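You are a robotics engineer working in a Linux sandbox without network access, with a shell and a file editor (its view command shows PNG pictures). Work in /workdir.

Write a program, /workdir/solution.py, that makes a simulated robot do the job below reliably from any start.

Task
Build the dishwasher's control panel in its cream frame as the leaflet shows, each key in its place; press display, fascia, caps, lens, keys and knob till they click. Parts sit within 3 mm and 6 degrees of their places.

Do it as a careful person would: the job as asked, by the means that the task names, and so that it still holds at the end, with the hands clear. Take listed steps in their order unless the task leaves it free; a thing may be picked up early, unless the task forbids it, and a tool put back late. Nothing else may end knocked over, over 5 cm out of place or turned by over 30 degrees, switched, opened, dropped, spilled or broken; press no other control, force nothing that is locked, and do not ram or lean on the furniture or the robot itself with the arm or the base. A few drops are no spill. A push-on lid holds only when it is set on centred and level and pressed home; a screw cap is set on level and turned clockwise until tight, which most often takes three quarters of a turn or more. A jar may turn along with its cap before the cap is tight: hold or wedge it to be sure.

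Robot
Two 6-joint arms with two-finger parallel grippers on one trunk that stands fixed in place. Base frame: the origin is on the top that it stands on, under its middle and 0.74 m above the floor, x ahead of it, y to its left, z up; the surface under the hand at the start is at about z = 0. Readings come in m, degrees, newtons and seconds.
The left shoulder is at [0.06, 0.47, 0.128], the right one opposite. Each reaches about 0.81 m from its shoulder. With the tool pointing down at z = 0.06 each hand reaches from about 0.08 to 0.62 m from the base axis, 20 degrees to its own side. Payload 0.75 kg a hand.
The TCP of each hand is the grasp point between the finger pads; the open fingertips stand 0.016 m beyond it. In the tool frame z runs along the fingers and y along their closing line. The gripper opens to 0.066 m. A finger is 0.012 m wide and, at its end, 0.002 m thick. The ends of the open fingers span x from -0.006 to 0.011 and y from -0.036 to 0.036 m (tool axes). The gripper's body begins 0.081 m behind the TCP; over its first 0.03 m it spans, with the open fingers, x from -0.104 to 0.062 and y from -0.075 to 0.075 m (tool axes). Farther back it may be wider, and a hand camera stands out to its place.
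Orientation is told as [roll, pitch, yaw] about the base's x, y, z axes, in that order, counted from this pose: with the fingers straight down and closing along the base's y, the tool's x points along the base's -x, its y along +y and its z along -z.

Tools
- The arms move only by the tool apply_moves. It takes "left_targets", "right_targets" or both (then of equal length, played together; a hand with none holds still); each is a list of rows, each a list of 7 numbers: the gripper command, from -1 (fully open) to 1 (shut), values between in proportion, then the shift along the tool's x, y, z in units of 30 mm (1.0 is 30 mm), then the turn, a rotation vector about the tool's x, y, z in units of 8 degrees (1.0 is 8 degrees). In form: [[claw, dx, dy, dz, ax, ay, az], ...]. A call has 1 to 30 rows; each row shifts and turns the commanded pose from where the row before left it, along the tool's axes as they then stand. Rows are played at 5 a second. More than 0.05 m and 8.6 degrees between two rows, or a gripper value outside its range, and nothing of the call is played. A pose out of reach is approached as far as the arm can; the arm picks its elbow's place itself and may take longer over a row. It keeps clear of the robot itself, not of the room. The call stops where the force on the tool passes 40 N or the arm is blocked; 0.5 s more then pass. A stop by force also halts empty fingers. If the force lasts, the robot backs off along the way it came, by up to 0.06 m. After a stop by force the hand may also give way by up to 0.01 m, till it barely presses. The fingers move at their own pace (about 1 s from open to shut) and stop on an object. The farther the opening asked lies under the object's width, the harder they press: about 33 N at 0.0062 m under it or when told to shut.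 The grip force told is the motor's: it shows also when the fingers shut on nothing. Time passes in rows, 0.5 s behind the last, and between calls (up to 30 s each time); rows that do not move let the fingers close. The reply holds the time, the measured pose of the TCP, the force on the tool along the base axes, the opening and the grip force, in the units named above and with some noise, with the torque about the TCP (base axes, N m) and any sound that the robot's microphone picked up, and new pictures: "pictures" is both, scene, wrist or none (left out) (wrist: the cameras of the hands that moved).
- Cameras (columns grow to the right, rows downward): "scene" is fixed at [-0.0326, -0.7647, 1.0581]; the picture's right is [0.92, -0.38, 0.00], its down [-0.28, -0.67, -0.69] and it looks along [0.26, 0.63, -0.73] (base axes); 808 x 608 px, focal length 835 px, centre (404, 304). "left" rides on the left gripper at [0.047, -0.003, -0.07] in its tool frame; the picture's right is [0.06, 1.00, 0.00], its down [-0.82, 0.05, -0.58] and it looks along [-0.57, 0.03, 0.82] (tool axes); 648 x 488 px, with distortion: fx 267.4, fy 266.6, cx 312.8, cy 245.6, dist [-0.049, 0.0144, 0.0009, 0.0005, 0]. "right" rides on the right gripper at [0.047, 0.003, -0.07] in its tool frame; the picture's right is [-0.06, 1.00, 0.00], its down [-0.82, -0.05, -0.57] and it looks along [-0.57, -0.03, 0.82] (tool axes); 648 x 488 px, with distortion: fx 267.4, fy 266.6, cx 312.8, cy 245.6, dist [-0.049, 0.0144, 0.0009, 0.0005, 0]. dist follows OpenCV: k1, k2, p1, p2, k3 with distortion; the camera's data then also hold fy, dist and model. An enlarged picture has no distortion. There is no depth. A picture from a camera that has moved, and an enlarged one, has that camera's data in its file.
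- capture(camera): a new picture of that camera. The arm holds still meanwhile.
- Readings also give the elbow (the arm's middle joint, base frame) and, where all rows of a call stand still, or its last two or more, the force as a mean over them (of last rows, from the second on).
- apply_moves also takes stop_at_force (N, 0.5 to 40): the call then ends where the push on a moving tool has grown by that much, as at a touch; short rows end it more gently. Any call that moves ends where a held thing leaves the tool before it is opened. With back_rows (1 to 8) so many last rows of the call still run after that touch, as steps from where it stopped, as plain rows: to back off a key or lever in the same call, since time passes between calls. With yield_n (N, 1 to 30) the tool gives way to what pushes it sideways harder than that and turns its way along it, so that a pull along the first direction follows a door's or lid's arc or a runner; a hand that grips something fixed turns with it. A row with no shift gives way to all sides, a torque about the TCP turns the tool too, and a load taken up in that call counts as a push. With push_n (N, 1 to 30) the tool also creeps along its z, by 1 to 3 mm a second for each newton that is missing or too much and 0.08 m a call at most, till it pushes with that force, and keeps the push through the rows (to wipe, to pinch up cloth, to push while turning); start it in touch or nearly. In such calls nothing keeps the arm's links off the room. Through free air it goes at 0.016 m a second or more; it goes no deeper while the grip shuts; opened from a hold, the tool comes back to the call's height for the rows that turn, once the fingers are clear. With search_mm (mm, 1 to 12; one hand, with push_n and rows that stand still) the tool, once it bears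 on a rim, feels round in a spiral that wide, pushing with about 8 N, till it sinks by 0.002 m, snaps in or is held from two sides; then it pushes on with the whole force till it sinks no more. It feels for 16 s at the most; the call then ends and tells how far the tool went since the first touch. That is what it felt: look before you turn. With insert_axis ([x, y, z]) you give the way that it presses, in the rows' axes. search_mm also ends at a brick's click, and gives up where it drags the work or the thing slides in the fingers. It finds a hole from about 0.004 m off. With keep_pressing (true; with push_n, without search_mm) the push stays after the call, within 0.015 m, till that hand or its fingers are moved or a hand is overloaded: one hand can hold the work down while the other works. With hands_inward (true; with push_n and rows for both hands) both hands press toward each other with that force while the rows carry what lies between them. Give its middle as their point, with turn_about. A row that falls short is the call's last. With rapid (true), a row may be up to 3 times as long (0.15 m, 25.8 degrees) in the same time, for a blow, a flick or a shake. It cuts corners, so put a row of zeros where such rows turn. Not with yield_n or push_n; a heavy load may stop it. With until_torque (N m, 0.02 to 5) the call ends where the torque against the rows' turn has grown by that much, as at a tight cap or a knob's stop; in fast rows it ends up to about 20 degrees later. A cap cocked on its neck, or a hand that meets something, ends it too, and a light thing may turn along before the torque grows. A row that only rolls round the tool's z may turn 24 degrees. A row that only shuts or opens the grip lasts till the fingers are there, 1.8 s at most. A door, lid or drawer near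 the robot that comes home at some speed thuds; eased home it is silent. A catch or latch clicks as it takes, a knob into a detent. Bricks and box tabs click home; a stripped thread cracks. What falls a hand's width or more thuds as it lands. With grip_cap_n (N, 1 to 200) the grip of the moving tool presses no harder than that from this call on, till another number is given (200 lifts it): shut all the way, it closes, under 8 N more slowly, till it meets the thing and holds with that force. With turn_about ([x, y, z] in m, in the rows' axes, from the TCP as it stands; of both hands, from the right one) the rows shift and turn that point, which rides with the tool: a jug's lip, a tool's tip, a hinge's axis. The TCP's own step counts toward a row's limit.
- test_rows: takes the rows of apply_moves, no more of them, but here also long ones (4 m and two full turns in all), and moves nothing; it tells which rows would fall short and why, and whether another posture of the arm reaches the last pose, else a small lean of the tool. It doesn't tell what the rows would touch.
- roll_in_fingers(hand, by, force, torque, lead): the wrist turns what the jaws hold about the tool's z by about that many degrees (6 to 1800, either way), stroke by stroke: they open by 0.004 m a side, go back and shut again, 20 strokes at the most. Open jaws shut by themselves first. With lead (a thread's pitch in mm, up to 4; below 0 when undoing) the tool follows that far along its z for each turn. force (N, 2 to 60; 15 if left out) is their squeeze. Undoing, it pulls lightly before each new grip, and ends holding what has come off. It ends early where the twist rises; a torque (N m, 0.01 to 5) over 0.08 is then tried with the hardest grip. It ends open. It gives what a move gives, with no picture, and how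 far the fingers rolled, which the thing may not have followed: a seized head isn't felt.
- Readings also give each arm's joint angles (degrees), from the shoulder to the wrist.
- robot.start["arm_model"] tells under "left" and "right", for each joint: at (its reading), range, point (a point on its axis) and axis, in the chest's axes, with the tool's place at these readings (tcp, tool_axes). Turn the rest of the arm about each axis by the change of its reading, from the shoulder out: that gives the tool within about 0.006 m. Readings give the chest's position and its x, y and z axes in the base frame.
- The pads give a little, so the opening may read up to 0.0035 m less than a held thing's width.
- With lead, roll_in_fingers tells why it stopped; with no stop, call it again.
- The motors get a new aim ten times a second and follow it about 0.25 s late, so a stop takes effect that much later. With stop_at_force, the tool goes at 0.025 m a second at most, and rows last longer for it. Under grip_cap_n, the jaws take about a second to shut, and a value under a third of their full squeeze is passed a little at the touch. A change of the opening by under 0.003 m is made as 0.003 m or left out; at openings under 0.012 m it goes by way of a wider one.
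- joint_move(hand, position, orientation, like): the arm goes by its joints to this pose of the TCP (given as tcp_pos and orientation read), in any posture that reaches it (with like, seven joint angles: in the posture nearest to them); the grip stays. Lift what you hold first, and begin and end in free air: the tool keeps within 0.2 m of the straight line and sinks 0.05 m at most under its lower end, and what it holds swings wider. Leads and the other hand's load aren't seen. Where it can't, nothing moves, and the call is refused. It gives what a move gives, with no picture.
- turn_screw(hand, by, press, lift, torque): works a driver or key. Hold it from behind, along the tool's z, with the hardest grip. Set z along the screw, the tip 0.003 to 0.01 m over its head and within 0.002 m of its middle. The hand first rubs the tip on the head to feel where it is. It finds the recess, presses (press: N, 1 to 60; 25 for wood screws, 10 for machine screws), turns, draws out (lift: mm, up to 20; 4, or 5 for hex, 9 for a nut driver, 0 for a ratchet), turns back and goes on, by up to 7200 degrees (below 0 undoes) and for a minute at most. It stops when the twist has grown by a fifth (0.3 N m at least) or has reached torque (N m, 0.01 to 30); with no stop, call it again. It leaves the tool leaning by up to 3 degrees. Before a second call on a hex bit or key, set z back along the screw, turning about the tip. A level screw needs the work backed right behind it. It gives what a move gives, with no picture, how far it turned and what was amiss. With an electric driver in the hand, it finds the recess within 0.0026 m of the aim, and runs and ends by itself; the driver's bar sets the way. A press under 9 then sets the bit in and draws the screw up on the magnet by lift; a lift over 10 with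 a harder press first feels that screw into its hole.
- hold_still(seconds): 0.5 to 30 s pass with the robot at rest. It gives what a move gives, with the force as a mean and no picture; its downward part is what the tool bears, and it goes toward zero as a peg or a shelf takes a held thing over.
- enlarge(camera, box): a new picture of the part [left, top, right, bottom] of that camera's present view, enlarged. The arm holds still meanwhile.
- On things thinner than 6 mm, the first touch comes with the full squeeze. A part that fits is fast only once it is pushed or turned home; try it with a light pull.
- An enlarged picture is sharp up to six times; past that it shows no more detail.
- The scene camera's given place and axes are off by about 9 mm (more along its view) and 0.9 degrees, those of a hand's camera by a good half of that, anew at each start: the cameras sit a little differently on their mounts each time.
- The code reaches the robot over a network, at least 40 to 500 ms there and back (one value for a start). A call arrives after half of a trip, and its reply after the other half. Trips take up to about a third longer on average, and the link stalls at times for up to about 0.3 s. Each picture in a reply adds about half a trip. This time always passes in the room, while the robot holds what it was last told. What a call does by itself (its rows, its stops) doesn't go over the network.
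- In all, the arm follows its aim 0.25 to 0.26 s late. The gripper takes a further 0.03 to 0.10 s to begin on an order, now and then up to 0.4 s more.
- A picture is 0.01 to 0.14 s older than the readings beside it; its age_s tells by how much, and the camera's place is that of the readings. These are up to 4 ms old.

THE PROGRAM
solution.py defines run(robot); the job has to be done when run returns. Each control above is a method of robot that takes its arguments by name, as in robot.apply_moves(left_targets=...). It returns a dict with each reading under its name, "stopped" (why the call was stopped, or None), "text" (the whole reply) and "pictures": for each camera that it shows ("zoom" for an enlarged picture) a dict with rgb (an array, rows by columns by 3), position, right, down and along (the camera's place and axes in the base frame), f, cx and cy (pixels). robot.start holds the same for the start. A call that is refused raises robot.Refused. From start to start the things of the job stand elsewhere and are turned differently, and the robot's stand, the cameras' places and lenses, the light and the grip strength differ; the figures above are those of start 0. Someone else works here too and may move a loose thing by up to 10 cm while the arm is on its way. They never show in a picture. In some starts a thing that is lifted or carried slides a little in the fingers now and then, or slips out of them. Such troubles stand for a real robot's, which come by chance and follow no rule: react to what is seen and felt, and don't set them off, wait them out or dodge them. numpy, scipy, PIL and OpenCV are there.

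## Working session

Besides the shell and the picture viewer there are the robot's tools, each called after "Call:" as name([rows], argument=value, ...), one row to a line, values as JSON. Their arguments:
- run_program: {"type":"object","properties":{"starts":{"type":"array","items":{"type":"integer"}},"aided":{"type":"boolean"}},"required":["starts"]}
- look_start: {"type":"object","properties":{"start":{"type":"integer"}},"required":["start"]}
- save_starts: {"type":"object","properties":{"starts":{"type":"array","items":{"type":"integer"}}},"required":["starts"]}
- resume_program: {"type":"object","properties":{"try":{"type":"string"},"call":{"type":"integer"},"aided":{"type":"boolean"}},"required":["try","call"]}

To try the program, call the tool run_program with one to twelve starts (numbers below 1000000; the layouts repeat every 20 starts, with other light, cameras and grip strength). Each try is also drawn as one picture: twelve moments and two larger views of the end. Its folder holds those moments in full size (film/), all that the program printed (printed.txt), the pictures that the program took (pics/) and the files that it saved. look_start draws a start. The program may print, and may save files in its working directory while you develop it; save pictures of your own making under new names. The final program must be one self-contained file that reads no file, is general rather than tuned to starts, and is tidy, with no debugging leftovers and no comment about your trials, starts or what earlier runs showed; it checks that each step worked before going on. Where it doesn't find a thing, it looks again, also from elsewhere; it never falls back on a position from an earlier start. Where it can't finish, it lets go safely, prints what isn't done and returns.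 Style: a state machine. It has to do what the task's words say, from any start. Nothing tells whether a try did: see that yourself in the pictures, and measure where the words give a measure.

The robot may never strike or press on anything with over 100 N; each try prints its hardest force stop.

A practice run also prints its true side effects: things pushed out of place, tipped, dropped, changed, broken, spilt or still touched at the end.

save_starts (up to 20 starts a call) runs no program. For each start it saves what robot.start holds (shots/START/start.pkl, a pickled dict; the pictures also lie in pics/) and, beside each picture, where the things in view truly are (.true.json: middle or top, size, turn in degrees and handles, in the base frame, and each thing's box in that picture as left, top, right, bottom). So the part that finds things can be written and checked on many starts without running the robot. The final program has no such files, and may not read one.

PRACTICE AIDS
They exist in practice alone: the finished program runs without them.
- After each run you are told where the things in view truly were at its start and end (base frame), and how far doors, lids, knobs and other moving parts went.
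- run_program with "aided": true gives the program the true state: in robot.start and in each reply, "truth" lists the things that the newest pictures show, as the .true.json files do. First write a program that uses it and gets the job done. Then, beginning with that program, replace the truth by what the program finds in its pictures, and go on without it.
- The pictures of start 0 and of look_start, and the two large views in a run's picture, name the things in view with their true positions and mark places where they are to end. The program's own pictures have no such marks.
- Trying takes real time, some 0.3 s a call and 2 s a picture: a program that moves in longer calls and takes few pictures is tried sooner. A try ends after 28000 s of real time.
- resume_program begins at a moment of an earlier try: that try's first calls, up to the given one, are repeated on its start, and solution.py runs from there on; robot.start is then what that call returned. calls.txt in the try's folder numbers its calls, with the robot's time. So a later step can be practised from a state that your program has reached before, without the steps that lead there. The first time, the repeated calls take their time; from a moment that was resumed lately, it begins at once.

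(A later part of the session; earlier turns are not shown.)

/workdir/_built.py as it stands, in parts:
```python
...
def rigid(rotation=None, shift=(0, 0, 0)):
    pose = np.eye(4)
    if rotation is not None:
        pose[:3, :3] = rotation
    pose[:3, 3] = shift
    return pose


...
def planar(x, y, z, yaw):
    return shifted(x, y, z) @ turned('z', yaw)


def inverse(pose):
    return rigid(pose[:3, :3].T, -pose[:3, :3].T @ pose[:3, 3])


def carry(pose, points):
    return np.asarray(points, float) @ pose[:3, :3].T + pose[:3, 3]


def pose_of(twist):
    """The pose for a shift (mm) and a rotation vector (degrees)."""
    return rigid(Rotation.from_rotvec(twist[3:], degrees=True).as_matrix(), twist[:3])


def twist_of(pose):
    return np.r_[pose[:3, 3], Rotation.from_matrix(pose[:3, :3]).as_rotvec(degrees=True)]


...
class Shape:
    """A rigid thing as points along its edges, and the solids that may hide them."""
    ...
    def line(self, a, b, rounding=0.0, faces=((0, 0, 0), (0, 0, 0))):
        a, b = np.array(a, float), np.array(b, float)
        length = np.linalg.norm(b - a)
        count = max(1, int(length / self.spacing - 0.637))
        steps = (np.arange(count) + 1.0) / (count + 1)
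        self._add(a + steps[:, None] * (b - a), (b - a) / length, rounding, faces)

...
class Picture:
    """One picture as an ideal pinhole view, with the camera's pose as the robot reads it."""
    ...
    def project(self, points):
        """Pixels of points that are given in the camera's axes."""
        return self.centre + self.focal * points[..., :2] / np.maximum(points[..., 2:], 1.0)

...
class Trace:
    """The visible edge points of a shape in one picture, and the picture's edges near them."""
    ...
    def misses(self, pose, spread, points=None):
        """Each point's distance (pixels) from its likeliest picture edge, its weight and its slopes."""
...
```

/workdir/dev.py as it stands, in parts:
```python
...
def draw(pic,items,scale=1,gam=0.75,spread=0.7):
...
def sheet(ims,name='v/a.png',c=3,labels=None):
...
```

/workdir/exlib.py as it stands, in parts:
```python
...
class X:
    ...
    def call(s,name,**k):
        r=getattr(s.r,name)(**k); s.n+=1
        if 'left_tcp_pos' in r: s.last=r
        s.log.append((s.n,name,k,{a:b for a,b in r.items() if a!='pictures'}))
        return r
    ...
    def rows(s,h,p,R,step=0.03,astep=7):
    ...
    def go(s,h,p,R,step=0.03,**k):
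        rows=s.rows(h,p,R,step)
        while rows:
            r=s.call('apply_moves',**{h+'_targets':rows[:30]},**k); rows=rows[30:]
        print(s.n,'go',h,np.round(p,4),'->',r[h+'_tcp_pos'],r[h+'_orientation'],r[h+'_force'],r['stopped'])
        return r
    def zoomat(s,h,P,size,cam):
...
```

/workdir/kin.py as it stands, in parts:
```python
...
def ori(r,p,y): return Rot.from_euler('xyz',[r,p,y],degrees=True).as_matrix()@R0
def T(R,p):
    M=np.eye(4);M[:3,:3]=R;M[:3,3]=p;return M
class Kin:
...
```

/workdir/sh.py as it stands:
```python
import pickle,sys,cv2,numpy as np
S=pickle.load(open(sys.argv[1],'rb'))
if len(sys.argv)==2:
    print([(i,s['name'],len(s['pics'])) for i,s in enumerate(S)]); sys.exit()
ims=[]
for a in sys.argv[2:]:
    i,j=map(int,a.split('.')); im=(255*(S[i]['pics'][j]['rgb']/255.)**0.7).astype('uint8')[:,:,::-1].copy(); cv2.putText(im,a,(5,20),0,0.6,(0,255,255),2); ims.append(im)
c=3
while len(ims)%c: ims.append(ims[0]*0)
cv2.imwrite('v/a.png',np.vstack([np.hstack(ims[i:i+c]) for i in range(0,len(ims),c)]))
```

View /workdir/v/a.png

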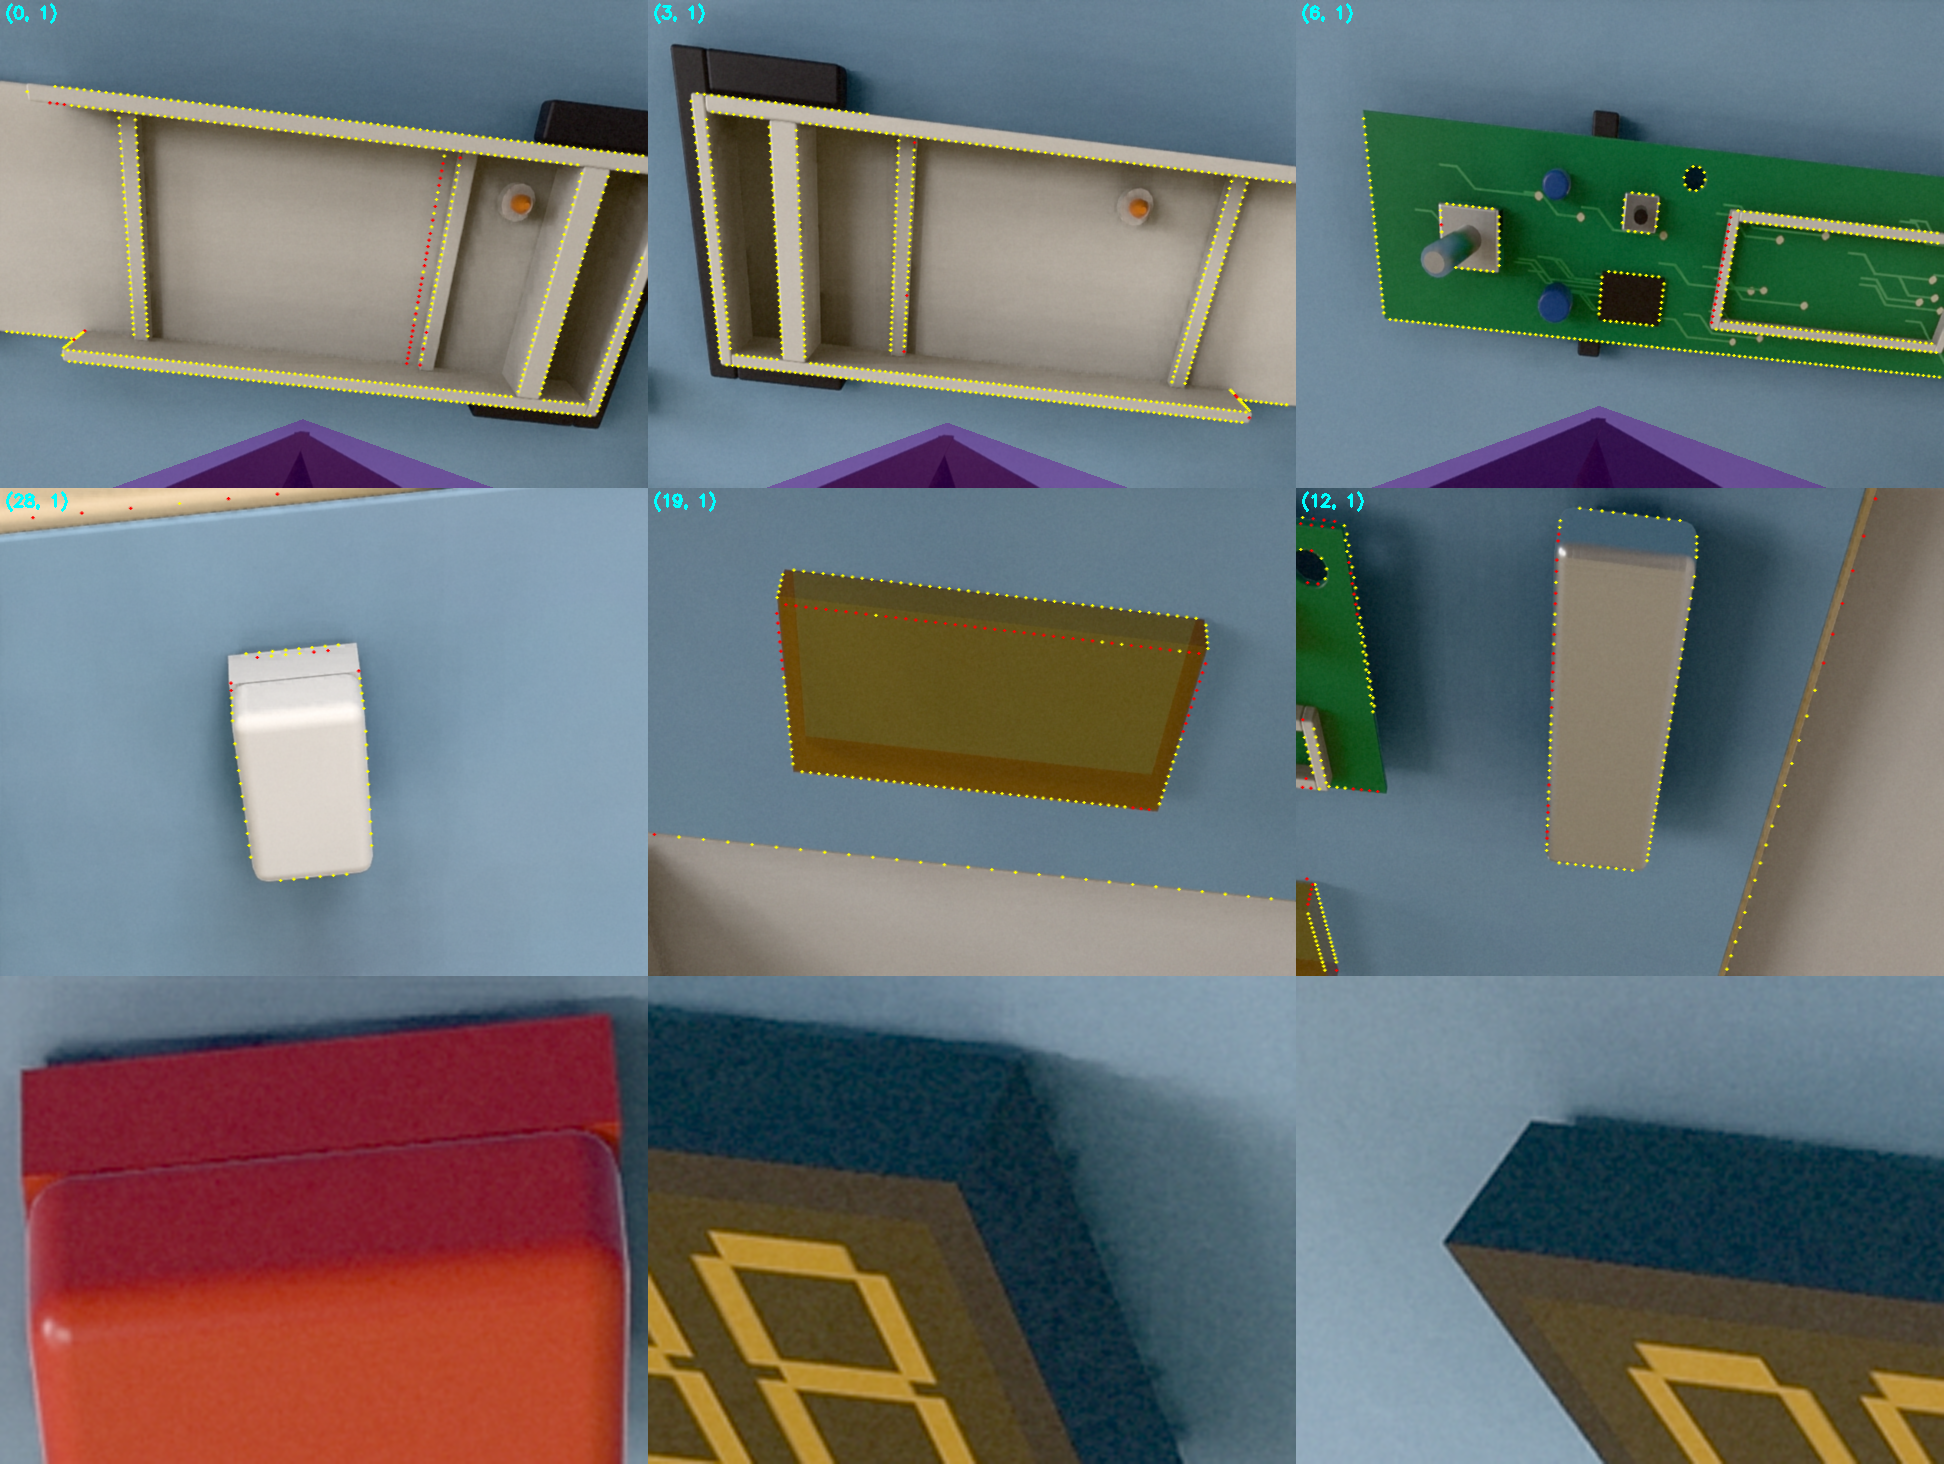

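```bash
cd /workdir; cat > cal1.py <<'E'
from dev import *
from kin import Kin,ori,T
from scipy.optimize import least_squares
S=pickle.load(open('runs/006_start0/shots.pkl','rb'));K=pickle.load(open('kitposes.pkl','rb'))
st=pickle.load(open('shots/0/start.pkl','rb'))
KIT=planar(278,85,22,-90)
np.set_printoptions(linewidth=200,suppress=True,precision=2)
for h in ('left','right'):
    k=Kin(st,h); D=[]
    def fk(q):
        M=k.fk(q);M[:3,3]*=1000;return M
    for i,s in enumerate(S):
        if s['hand']!=h: continue
        p=Picture(s['pics'][0]); true=KIT@inverse(K[i])@p.pose
        tool=rigid(ori(*s['read'][h+'_orientation']),1000*np.array(s['read'][h+'_tcp_pos']))
        q=np.radians(np.array(s['read'][h+'_joint angles'])[[0,1,3,4,5,6]])
        D.append((i,q,p.pose,true,inverse(tool)@p.pose,tool))
    M=D[0][4]; print(h,'mount',twist_of(M),np.std([twist_of(inverse(M)@d[4]) for d in D],0), 'fk-tool',np.std([twist_of(inverse(fk(d[1]))@d[5]) for d in D],0))
    def feats(q):
        F,J=k.fk(q,True); return J[2]/0.4   # gravity lever at the TCP
    def res(x,mode):
        out=[]
        for i,q,read,true,_,_ in D:
            dq=np.radians(x[:6]+(x[12:18]*feats(q) if mode else 0))
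            pred=fk(q+dq)@inverse(fk(q))@read@pose_of(x[6:12])
            out.append(twist_of(inverse(pred)@true)*[1,1,1,3,3,3])
        return np.r_[np.ravel(out),x[:6]/10,x[6:12]/[20,20,20,3,3,3],x[12:]/10]
    for mode in (0,1):
        r=least_squares(res,np.zeros(18),args=(mode,),loss='soft_l1'); print(mode,r.x); e=r.fun[:-18].reshape(-1,6)/[1,1,1,3,3,3]; print('rms',e.std(0))
    for d,ee in zip(D,e): print(d[0],np.degrees(d[1]).round(),ee)
E
python3 cal1.py
```

```text
left mount [ 47.59  -3.56 -71.1  -28.06 -26.43  83.68] [0.39 0.38 0.35 0.03 0.03 0.03] fk-tool [0.24 0.2  0.29 0.06 0.06 0.07]
0 [ 0.19 -0.45  0.96  0.47 -1.93  1.97  3.09  3.84 -3.82  0.52 -0.03 -0.43  0.    0.    0.    0.    0.    0.  ]
rms [2.86 4.01 1.79 1.13 0.81 0.61]
1 [ 0.16 -0.26  2.41  0.51 -2.02  1.94  3.09  3.88 -4.2   0.49 -0.03 -0.42 -0.    0.16  1.91  0.12 -1.96 -0.  ]
rms [2.83 4.1  1.78 1.14 0.8  0.6 ]
0 [ 51.   7. 100.   0.  74.  51.] [-1.07 -0.7  -1.24 -0.14 -0.43 -0.28]
1 [ 55.   7. 100.   0.  73. -35.] [ 5.88  5.42  2.54 -0.05 -2.17 -1.57]
2 [ 74.  10.  97. -27.  66.  84.] [-3.    0.59 -1.01 -0.08  0.05 -0.58]
3 [63. 39. 50.  0. 92. 63.] [ 0.02 -1.42 -1.33 -0.12 -0.2  -0.27]
4 [ 64.  32.  63.   0.  86. 154.] [-7.46  8.96  5.24  0.04  2.11  1.42]
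5 [ 55.  41.  47.  12. 100.  56.] [ 1.06 -1.72 -1.08  0.08 -0.37 -0.03]
6 [32. 18. 85.  1. 78. 32.] [ 0.92  0.37  0.95  0.5  -0.18 -0.1 ]
7 [ 36.  16.  87.  -0.  77. -53.] [-5.71  0.32  2.04  0.64  1.26  0.89]
8 [ 34.  -8. 121. -18.  47.  44.] [-0.44  0.36  1.32  0.12  0.04 -0.16]
9 [ 14.   6. 100.   0.  73.  14.] [0.89 0.54 1.16 0.5  0.13 0.11]
10 [ 12.   3. 106.   0.  72. 102.] [-0.68  0.86  1.73 -0.12  0.05  0.06]
11 [ -2.   4. 103.   0.  73.  -2.] [-1.29 -0.22 -0.55  0.06  1.17  0.78]
12 [ -3. -21. 136.   3.  35.  -5.] [ 0.19  0.83 -0.16  0.05  0.47  0.83]
13 [ 16.   4. 108. -25.  77. 113.] [ 0.09 -5.11 -0.98 -2.78  0.05 -0.32]
14 [  8. -10. 120.  -0.  70.   9.] [ 1.44  0.51 -0.53  0.02  0.05  0.06]
15 [ 16. -40. 148. -11.  44.  22.] [-0.28 -0.42 -0.99 -0.23  0.25  0.13]
16 [ 28.  -4. 114.  -0.  71.  28.] [ 0.08 -0.34 -0.13 -0.15 -0.16 -0.11]
17 [ 15. -12. 124.  21.  65. -84.] [-0.44  0.27 -0.25 -0.05 -0.2   0.19]
18 [11. 19. 82.  1. 79. 10.] [ 4.1  -1.38  2.27  0.5  -0.4  -0.21]
19 [ 15.  -1. 114.  -9.  44.  20.] [  1.83 -13.83  -2.64  -4.28  -0.05   0.03]
right mount [ 46.96   3.64 -70.36 -26.87 -28.52  90.15] [0.44 0.3  0.38 0.03 0.04 0.02] fk-tool [0.13 0.33 0.27 0.05 0.06 0.05]
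0 [ 0.64  0.58 -1.07 -2.31  1.86  2.77 -5.25 -2.65  7.14 -0.09  0.46  0.78  0.    0.    0.    0.    0.    0.  ]
rms [0.8  3.18 1.73 1.2  0.21 0.1 ]
1 [ 0.67  1.03 -3.23 -2.34  1.88  2.85 -5.24 -2.53  7.46 -0.1   0.48  0.77 -0.    0.4  -2.8  -0.01  0.87 -0.01]
rms [0.64 3.38 1.39 1.15 0.22 0.09]
20 [48. 43. 41.  0. 96. 47.] [ 0.25 -0.06  0.41 -0.16  0.1  -0.09]
21 [ 51.  45.  39.  -0.  96. -39.] [-1.29  0.42  0.38  0.31  0.29  0.02]
22 [ 57.  13.  99. -31.  56.  71.] [-0.66 -0.01  0.59  0.08 -0.04  0.01]
23 [36. 19. 81.  0. 79. 35.] [ 0.19 -0.23  0.06 -0.01  0.11 -0.01]
24 [ 35.  16.  88.   0.  76. 124.] [ 0.49  0.62  0.35  0.28 -0.1  -0.09]
25 [ 15.   3. 109.  33.  62. -89.] [ 0.58  0.85 -0.52 -0.07 -0.24 -0.17]
26 [ 34.   1. 108.   0.  72.  34.] [-0.08 -0.39  0.55  0.25  0.08 -0.03]
27 [ 56. -16. 132. -32.  52.  74.] [-0.6  -0.64  0.45  0.1  -0.12  0.05]
28 [ 10. -14. 127.  28.  65. -92.] [-0.62  0.63 -1.17 -0.01  0.35  0.11]
29 [ 38.  55.  19.   0. 106.  37.] [  0.94 -11.53  -4.42  -3.89  -0.46   0.1 ]
30 [ 46.  18.  92. -27.  53.  59.] [ 0.41  0.08 -0.33 -0.43 -0.02  0.08]
```

```bash
cd /workdir; cat >> cal1.py <<'E'
    if len(sys.argv)>1:
        r=least_squares(res,np.zeros(18),args=(1,),loss='cauchy'); x=r.x
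        for i,q,read,true,_,_ in D:
            pred=fk(q+np.radians(x[:6]+x[12:18]*feats(q)))@inverse(fk(q))@read@pose_of(x[6:12])
            e=twist_of(inverse(pred)@true)
            if np.abs(e[3:]).max()>0.7 or np.abs(e[:3]).max()>3: K[i]=read@inverse(pred)@KIT; print('reset',i)
        pickle.dump(K,open('kitposes.pkl','wb'))
E
python3 cal1.py reset | grep reset | tr '\n' ' '; python3 - <<'E'
import json
p=json.load(open('/workdir/params.json'))
p.update(f_r4=115,l_L=66,l_W=30,l_H=9,c_L=20,c_W=58,c_H=17,r_H=6,r_R=23,r_r=16.5,d_B=1.5,a_bH=20,a_br=16,a_hr=5,a_bx=110)
json.dump(p,open('/workdir/params.json','w'))
E
python3 ba1.py "[10,8,6,4,3]" "[(1,1),(4,1),(7,1),(13,1),(19,1),(29,1)]"; python3 cal1.py
```

```text
reset 1 reset 4 reset 7 reset 11 reset 12 reset 13 reset 18 reset 19 reset 29 0 10 47370 0.856 0.487
1 8 46746 0.882 0.382
2 6 46766 0.885 0.326
3 4 46571 0.887 0.258
4 3 46843 0.886 0.236
f_wall=2.92 f_notch=18.32 f_floor=2.92 f_pin=137.76 f_pout=143.50 f_pH=21.92 f_end=157.11 f_r1=35.00 f_r2=115.06 f_r3=35.03 f_r4=115.11 f_rw=3.85 f_rH=7.98 b_L=269.91 b_W=45.79 b_T=1.40 b_h1x=-129.07 b_h2x=58.15 b_hy=-16.97 b_hr=2.53 b_gx=-74.89 b_gy=12.98 b_gL=101.23 b_gW=14.16 b_gl=97.19 b_gw=10.09 b_gH=3.90 b_dx=18.13 b_dy=1.98 b_dL=61.20 b_dW=27.23 b_dl=57.14 b_dw=23.07 b_dH=3.99 b_s1=-118.99 b_s2=-87.98 b_s3=-62.01 b_s4=-35.99 b_s5=70.03 b_sy=-8.94 b_sw=8.03 b_sH=4.27 b_cx=70.06 b_cy=11.01 b_cL=16.45 b_cW=12.57 b_cH=1.01? b_ex=109.81 b_ew=13.72 b_eH=7.47 a_L=278.91 a_W=58.16 a_H=15.66 a_B=8.66 a_M=8.67 a_k1=-118.90 a_k2=-87.96 a_k3=-61.99 a_k4=-35.99 a_k5=69.92 a_ky=-9.05 a_kL=20.95 a_kW=14.98 a_kF=8.68 a_d1=-114.95 a_d2=-88.49 a_d3=-61.49 a_d4=-34.98 a_dy=12.96 a_dr=1.94 a_dz=16.09 a_lx=17.96 a_ly=1.99 a_lL=66.88 a_lW=31.06 a_lF=8.72 a_wL=55.83 a_wW=21.94 a_bx=110.31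 a_br=15.70 a_bH=20.38 a_hr=4.83 k_L=20.08 k_W=14.20 k_H=14.12 k_r=1.57? k_B=2.61 k_bL=19.18 k_bW=13.40 d_L=55.94 d_W=21.99 d_H=11.18 d_B=0.66 g_L=96.14 g_W=9.05 g_H=7.91 l_L=66.03 l_W=29.55 l_H=7.94 c_L=21.37 c_W=59.18? c_H=18.84? c_B=6.02? c_r=6.43? r_R=22.98 r_r=16.56 r_H=6.66 n_R=17.26 n_H=17.71 fs_left=-0.57? fs_right=-2.59? bx=0.02 by=-0.07
left mount [ 47.59  -3.56 -71.1  -28.06 -26.43  83.68] [0.39 0.38 0.35 0.03 0.03 0.03] fk-tool [0.24 0.2  0.29 0.06 0.06 0.07]
0 [ 0.22 -0.4   0.5   0.4  -1.51  2.02  3.6   2.49 -3.23  0.61 -0.19 -0.56  0.    0.    0.    0.    0.    0.  ]
rms [1.94 3.06 2.05 0.94 0.5  0.27]
1 [ 0.2  -0.07  2.29  0.47 -1.73  2.01  3.59  2.96 -4.01  0.53 -0.2  -0.51 -0.    0.29  2.18  0.   -2.71 -0.01]
rms [1.91 3.01 1.93 0.96 0.48 0.28]
0 [ 51.   7. 100.   0.  74.  51.] [-0.94 -0.5  -0.83 -0.16 -0.33 -0.21]
1 [ 55.   7. 100.   0.  73. -35.] [ 1.71 -1.3  -2.   -0.32 -0.81 -0.59]
2 [ 74.  10.  97. -27.  66.  84.] [-2.65  0.46 -0.82 -0.07  0.08 -0.42]
3 [63. 39. 50.  0. 92. 63.] [-0.09 -0.88 -0.36 -0.05 -0.1  -0.18]
4 [ 64.  32.  63.   0.  86. 154.] [0.1  1.59 0.26 0.58 0.19 0.14]
5 [ 55.  41.  47.  12. 100.  56.] [ 0.75 -1.19 -0.3   0.06 -0.21  0.03]
6 [32. 18. 85.  1. 78. 32.] [ 0.75  0.78  1.51  0.59 -0.06 -0.  ]
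7 [ 36.  16.  87.  -0.  77. -53.] [-0.82 -1.79  0.88 -0.31 -0.13  0.  ]
8 [ 34.  -8. 121. -18.  47.  44.] [-0.43  0.88  1.46  0.36  0.06 -0.09]
9 [ 14.   6. 100.   0.  73.  14.] [0.86 0.41 1.36 0.4  0.24 0.19]
10 [ 12.   3. 106.   0.  72. 102.] [-0.85  1.83  2.52  0.    0.23  0.19]
11 [ -2.   4. 103.   0.  73.  -2.] [-1.01  5.95 -0.19  1.97  0.59  0.43]
12 [ -3. -21. 136.   3.  35.  -5.] [ 6.88  0.18  2.73  0.32 -1.66 -0.31]
13 [ 16.   4. 108. -25.  77. 113.] [ 2.72 -1.75 -3.49 -1.03 -0.28 -0.68]
14 [  8. -10. 120.  -0.  70.   9.] [ 1.25  0.36 -0.28 -0.06  0.15  0.13]
15 [ 16. -40. 148. -11.  44.  22.] [-0.32 -0.84 -0.92 -0.36  0.24  0.15]
16 [ 28.  -4. 114.  -0.  71.  28.] [ 0.16 -0.5   0.02 -0.27 -0.09 -0.05]
17 [ 15. -12. 124.  21.  65. -84.] [-1.44 -0.1  -0.35 -0.18  0.07  0.28]
18 [11. 19. 82.  1. 79. 10.] [-1.03 11.68  2.52  3.38  0.68  0.27]
19 [ 15.  -1. 114.  -9.  44.  20.] [ 0.29 -0.98 -5.36 -1.11 -0.02  0.08]
right mount [ 46.96   3.64 -70.36 -26.87 -28.52  90.15] [0.44 0.3  0.38 0.03 0.04 0.02] fk-tool [0.13 0.33 0.27 0.05 0.06 0.05]
0 [ 0.62  0.59 -1.07 -2.26  1.86  2.8  -5.22 -2.66  7.06 -0.14  0.5   0.7   0.    0.    0.    0.    0.    0.  ]
rms [0.76 0.84 0.66 0.22 0.16 0.12]
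1 [ 0.64  1.01 -2.67 -2.29  1.87  2.85 -5.24 -2.47  7.25 -0.14  0.52  0.7   0.    0.35 -2.07  0.02  0.18 -0.01]
rms [0.62 0.69 0.49 0.2  0.16 0.13]
20 [48. 43. 41.  0. 96. 47.] [ 0.27  0.04  0.14 -0.19  0.07 -0.05]
21 [ 51.  45.  39.  -0.  96. -39.] [-1.15  0.62  0.11  0.32  0.21  0.04]
22 [ 57.  13.  99. -31.  56.  71.] [-0.66  0.01  0.65  0.11 -0.04  0.04]
23 [36. 19. 81.  0. 79. 35.] [ 0.18 -0.14 -0.02 -0.02  0.09  0.03]
24 [ 35.  16.  88.   0.  76. 124.] [ 0.32  0.63  0.1   0.25 -0.03  0.01]
25 [ 15.   3. 109.  33.  62. -89.] [ 0.58  0.91 -0.35 -0.   -0.23 -0.12]
26 [ 34.   1. 108.   0.  72.  34.] [ 0.03 -0.63  0.35  0.1   0.03 -0.01]
27 [ 56. -16. 132. -32.  52.  74.] [-0.64 -0.76  0.5   0.11 -0.12  0.06]
28 [ 10. -14. 127.  28.  65. -92.] [-0.73  0.3  -1.2  -0.08  0.34  0.22]
29 [ 38.  55.  19.   0. 106.  37.] [ 0.83 -1.62 -0.41 -0.31 -0.21 -0.32]
30 [ 46.  18.  92. -27.  53.  59.] [ 0.58  0.05 -0.17 -0.34 -0.06  0.05]
```

```bash
cd /workdir; cat > ex4.py <<'E'
def run(robot):
    x=X(robot); out=[]
    y0=[t for t in robot.start['truth'] if t['name']=='panel frame'][0]['centre'][1]
    x.go('right',[0.32,-0.38,0.2],ori(0,0,0))
    x.go('left',[0.39,y0,0.075],ori(0,0,0))
    def series(h):
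        for c in (-1,-0.4,0.2,0.6,1):
            r=x.call('apply_moves',**{h+'_targets':[[c,0,0,0,0,0,0]]*4},pictures='wrist')
            z=x.call('enlarge',camera=h,box=[190,130,450,325])
            out.append(dict(hand=h,name='f',pics=[r['pictures'][h],z['pictures']['zoom']],read={k:v for k,v in r.items() if k!='pictures'}))
            print(h,c,r[h+'_opening'],r[h+'_gripper_force'])
    series('left')
    x.go('left',[0.32,0.38,0.2],ori(0,0,0))
    x.go('right',[0.39,y0,0.075],ori(0,0,0)); series('right')
    x.claw['right']=0.5
    x.go('right',[0.33,-0.06,0.12],ori(0,0,0))
    x.go('left',[0.33,0.20,0.14],ori(0,0,0))
    x.go('left',[0.33,0.08,0.12],Rot.from_euler('z',-90,degrees=True).as_matrix()@ori(0,-60,0))
    for yaw in (0,90):
        x.go('right',[0.33,-0.06,0.12],ori(0,0,yaw))
        r=x.call('capture',camera='left');z=x.zoomat('left',[0.33,-0.06,0.14],0.12,r['pictures']['left'])
        out.append(dict(hand='left',name='side',pics=[r['pictures']['left'],z['pictures']['zoom']]))
    pickle.dump(out,open('shots.pkl','wb'))
E
cat exlib.py ex4.py > solution.py
```

```text
(no output)
```

Call:
run_program(starts=[0], aided=true)

```text
start 0: the program ran to its end; ended at 45 s after 33 calls; force stops 0; side effects: none; picture: runs/007_start0/film.png
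truly, at the start (base frame, m): circuit board middle [0.408, 0.305, 0.05], turned -90.0 degrees; light guide middle [0.323, 0.43, 0.028], turned -90.0 degrees; dial ring middle [0.485, -0.115, 0.025], turned -90.0 degrees; display module middle [0.323, 0.32, 0.028], turned -90.0 degrees; panel fascia middle [0.408, -0.135, 0.032], turned -90.0 degrees; end cap middle [0.408, 0.48, 0.031], turned -90.0 degrees; end cap middle [0.408, -0.31, 0.031], turned -90.0 degrees; display lens middle [0.481, 0.385, 0.027], turned -90.0 degrees; power key middle [0.323, -0.27, 0.029], turned -90.0 degrees; option key middle [0.323, -0.12, 0.029], turned -90.0 degrees; option key middle [0.323, -0.22, 0.029], turned -90.0 degrees; option key middle [0.323, -0.32, 0.029], turned -90.0 degrees; start key middle [0.323, -0.17, 0.029], turned -90.0 degrees; programme knob middle [0.485, -0.205, 0.031], turned -90.0 degrees; panel frame middle [0.278, 0.085, 0.033], turned -90.0 degrees; panel kit board middle [0.363, 0.085, 0.016], turned -90.0 degrees
truly, at the end (base frame, m): circuit board middle [0.408, 0.305, 0.05], turned -90.0 degrees; light guide middle [0.323, 0.43, 0.028], turned -90.0 degrees; dial ring middle [0.485, -0.115, 0.025], turned -90.0 degrees; display module middle [0.323, 0.32, 0.028], turned -90.0 degrees; panel fascia middle [0.408, -0.135, 0.032], turned -90.0 degrees; end cap middle [0.408, 0.48, 0.031], turned -90.0 degrees; end cap middle [0.408, -0.31, 0.031], turned -90.0 degrees; display lens middle [0.481, 0.385, 0.027], turned -90.0 degrees; power key middle [0.323, -0.27, 0.029], turned -90.0 degrees; option key middle [0.323, -0.12, 0.029], turned -90.0 degrees; option key middle [0.323, -0.22, 0.029], turned -90.0 degrees; option key middle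 [0.323, -0.32, 0.029], turned -90.0 degrees; start key middle [0.323, -0.17, 0.029], turned -90.0 degrees; programme knob middle [0.485, -0.205, 0.031], turned -90.0 degrees; panel frame middle [0.278, 0.085, 0.033], turned -90.0 degrees; panel kit board middle [0.363, 0.085, 0.016], turned -90.0 degrees
1 go right [ 0.32 -0.38  0.2 ] -> [0.321, -0.3784, 0.1986] [0.0, 0.5, -0.1] [5.1, 2.4, 0.8] None
2 go left [0.39  0.085 0.075] -> [0.3878, 0.0858, 0.0766] [0.3, 0.3, 0.1] [-4.0, 5.8, 0.1] None
left -1 0.066 0.1
left -0.4 0.046 0.0
left 0.2 0.026 0.1
left 0.6 0.013 0.1
left 1 0.0 26.7
13 go left [0.32 0.38 0.2 ] -> [0.3237, 0.3787, 0.1978] [-0.5, 0.2, 0.0] [4.3, -1.8, 1.2] None
14 go right [0.39  0.085 0.075] -> [0.3816, 0.015, 0.0966] [-0.2, -0.2, 0.2] [-1.6, -2.3, 0.9] None
right -1 0.066 0.0
right -0.4 0.046 0.2
right 0.2 0.026 0.1
right 0.6 0.013 0.0
right 1 0.0 25.7
25 go right [ 0.33 -0.06  0.12] -> [0.3307, -0.0595, 0.116] [-0.5, 0.1, 0.2] [4.9, 7.0, 0.3] None
26 go left [0.33 0.2  0.14] -> [0.3261, 0.2041, 0.1416] [0.2, 0.0, -0.4] [-3.8, 2.9, -0.7] None
27 go left [0.33 0.08 0.12] -> [0.3315, 0.0796, 0.1191] [0.9, -59.5, -90.4] [-4.2, 3.0, 1.1] None
28 go right [ 0.33 -0.06  0.12] -> [0.3291, -0.0596, 0.1165] [-0.2, 0.4, -0.1] [2.8, 3.8, -2.2] None
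30 zoom left [0.33, -0.06, 0.14] 0.12 4.47 times; it has an f, cx and cy of its own
31 go right [ 0.33 -0.06  0.12] -> [0.3294, -0.0605, 0.1217] [0.0, 0.0, 89.7] [3.7, 4.1, -1.3] None
33 zoom left [0.33, -0.06, 0.14] 0.12 4.47 times; it has an f, cx and cy of its own
```

```bash
cd /workdir; python3 sh.py runs/007_start0/shots.pkl 0.0 0.1 2.0 3.1 10.1 11.1
```

```text
(no output)
```

View /workdir/v/a.png

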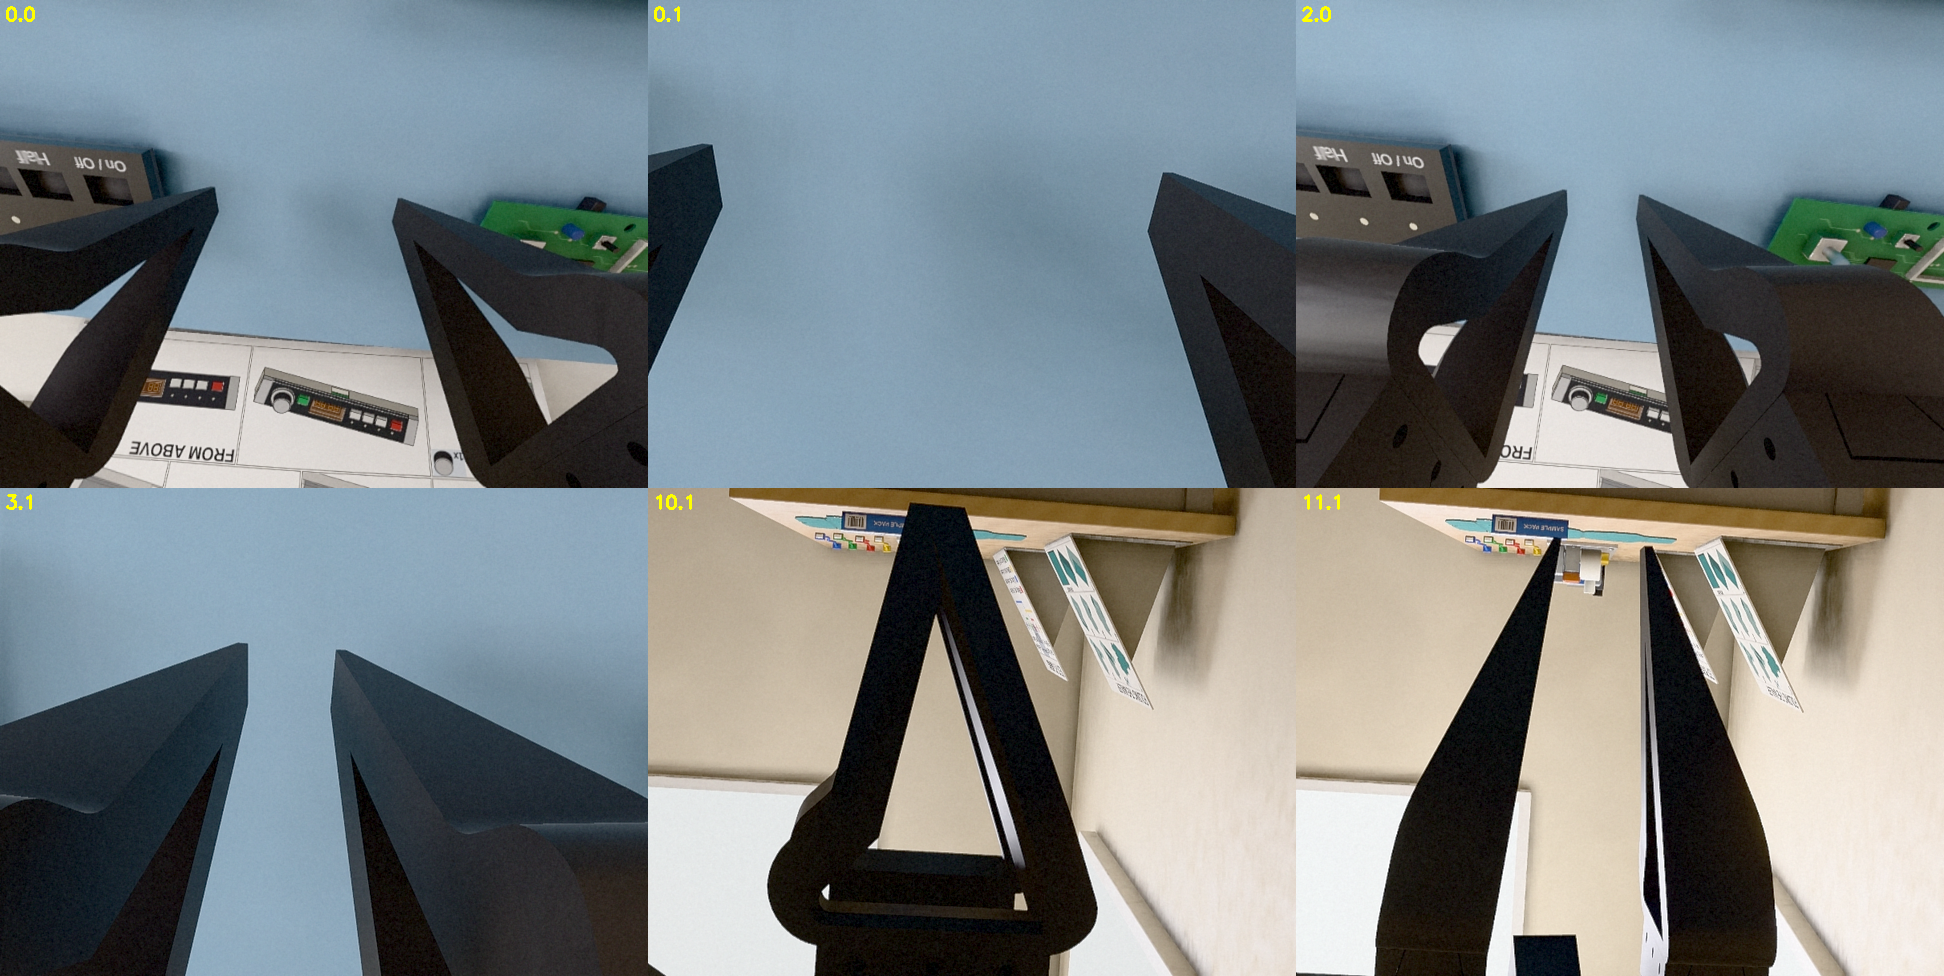

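```bash
cd /workdir; cat > fin1.py <<'E'
from dev import *
from kin import ori
from scipy.optimize import least_squares
np.set_printoptions(linewidth=200,suppress=True,precision=3)
S=pickle.load(open('runs/007_start0/shots.pkl','rb'))[:10]
CAL={'left':[3.6,2.5,-3.6,0.55,-0.2,-0.53],'right':[-5.23,-2.6,7.15,-0.14,0.5,0.7]}
def fing(p,w):
    s=Shape(1.0);g,t,a,a2,b,c,xa=p
    for i in (-1,1):
        A=np.array([xa,i*(w/2+g),16]);B=np.array([xa-12,i*(w/2+g),16]);A2=A+(0,i*t,0)
        s.line(A,B); s.line(B,B+np.array([-a,i*a2,-1])*25); s.line(A2,A2+np.array([b,i*c,-1])*22)
    return s
D=[]
for s in S:
    h=s['hand'];p=Picture(s['pics'][0]);z=Picture(s['pics'][1])
    tool=rigid(ori(*s['read'][h+'_orientation']),1000*np.array(s['read'][h+'_tcp_pos']))
    M=inverse(tool)@p.pose; print(h,twist_of(M),twist_of(inverse(p.pose)@z.pose))
    D.append((h,z,M,s['read'][h+'_opening']*1000))
Mh={h:[d[2] for d in D if d[0]==h][0] for h in CAL}
x=np.r_[0,2,0.27,0.0,0.3,0.33,6,np.zeros(12)]
def pose(x,h,z):
    k=7+6*(h=='right'); return z.pose@inverse(Mh[h]@pose_of(CAL[h])@pose_of(x[k:k+6]))
for reach in (25,15,8,4,3):
    TR=[(h,z,w,Trace(z,fing(x[:7],w),pose(x,h,z),reach)) for h,z,M,w in D if w>5]
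    for sp in np.maximum(reach*np.array([0.5,0.3,0.2]),0.6):
        base=[t.misses(pose(x,h,z),sp) for h,z,w,t in TR]
        def proj(x): return np.concatenate([(z.project(carry(inverse(z.pose)@pose(x,h,z),fing(x[:7],w).rows[t.index,:3] if len(fing(x[:7],w).rows)>t.index.max() else t.points))*t.normals).sum(1) for h,z,w,t in TR])
        def model(x): 
            return np.concatenate([(z.project(carry(inverse(z.pose)@pose(x,h,z),fing(x[:7],w).rows[t.index,:3]))*t.normals).sum(1) for h,z,w,t in TR])
        base=[t.misses(pose(x,h,z),sp,fing(x[:7],w).rows[t.index,:3]) for h,z,w,t in TR]
        m=np.concatenate([b[0] for b in base]);w_=np.concatenate([b[1] for b in base]);m0=model(x)
        J=np.array([(model(x+1e-5*e)-m0)/1e-5 for e in np.eye(19)]).T
        pr=1/np.r_[2,1,.2,.1,.2,.2,0.01,[3,3,3,.1,.1,.3]*2]**2; x0=np.r_[0,2,0.27,0.0,0.3,0.33,6,np.zeros(12)]
        x=x-np.linalg.solve((J.T*w_)@J+np.diag(pr),J.T@(w_*m)+pr*(x-x0))
        break
    print(reach,x,np.sqrt((w_*m*m).sum()/w_.sum()),(w_>0.1).mean())
sheet([draw(z,[(fing(x[:7],w),pose(x,h,z))]) for h,z,M,w in [D[0],D[2],D[6]]])
E
python3 fin1.py
```

```text
left [ 47.756  -3.468 -71.346 -28.084 -26.437  83.594] [ 0.     0.     0.    -0.004 -0.004 -0.007]
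left [ 47.458  -3.441 -71.06  -28.077 -26.436  83.647] [0.    0.    0.    0.003 0.002 0.002]
left [ 47.558  -3.441 -71.061 -28.08  -26.42   83.645] [0. 0. 0. 0. 0. 0.]
left [ 47.558  -3.541 -71.06  -28.08  -26.411  83.646] [-0.006  0.081  0.058  0.002  0.    -0.   ]
left [ 47.457  -3.441 -71.36  -28.082 -26.405  83.647] [0. 0. 0. 0. 0. 0.]
right [ 47.121   3.543 -70.154 -26.913 -28.543  90.248] [ 0.    -0.058  0.081 -0.001  0.005  0.005]
right [ 46.78    3.66  -70.517 -26.801 -28.544  90.18 ] [ 0.    -0.058  0.081 -0.     0.    -0.003]
right [ 46.946   3.866 -70.701 -26.837 -28.531  90.146] [ 0.     0.     0.    -0.    -0.002 -0.005]
right [ 47.269   3.724 -70.333 -26.912 -28.572  90.152] [0. 0. 0. 0. 0. 0.]
right [ 47.169   3.599 -70.44  -26.846 -28.561  90.153] [0. 0. 0. 0. 0. 0.]
25 [ 0.247 -1.976  0.433  0.115  0.115  0.729  6.     0.03   2.185  4.212 -0.264 -0.185  0.156  1.536  3.763  1.208  0.577 -0.961  0.498] 12.754002622835076 0.9977876106194691
15 [-0.008 -2.831  0.316  0.093  0.099  0.73   6.    -0.494  2.728  4.563 -0.091  0.066  0.263  0.27   3.876  0.791  0.065 -0.161 -0.053] 2.383893413130628 0.9936305732484076
8 [-0.047 -3.07   0.339  0.097  0.082  0.77   6.    -0.449  2.986  4.757  0.013  0.04   0.265  0.102  3.855  0.984 -0.06  -0.044 -0.174] 0.8800615727703279 0.9743863393810032
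4 [-0.06  -3.099  0.345  0.099  0.077  0.772  6.    -0.43   3.05   4.851  0.029  0.025  0.268  0.059  3.889  1.064 -0.069 -0.011 -0.17 ] 0.6344131620743332 0.9566596194503171
3 [-0.066 -3.102  0.348  0.099  0.075  0.773  6.    -0.435  3.072  4.866  0.025  0.027  0.275  0.071  3.928  1.091 -0.058 -0.016 -0.167] 0.5534771059746995 0.9471458773784355
```

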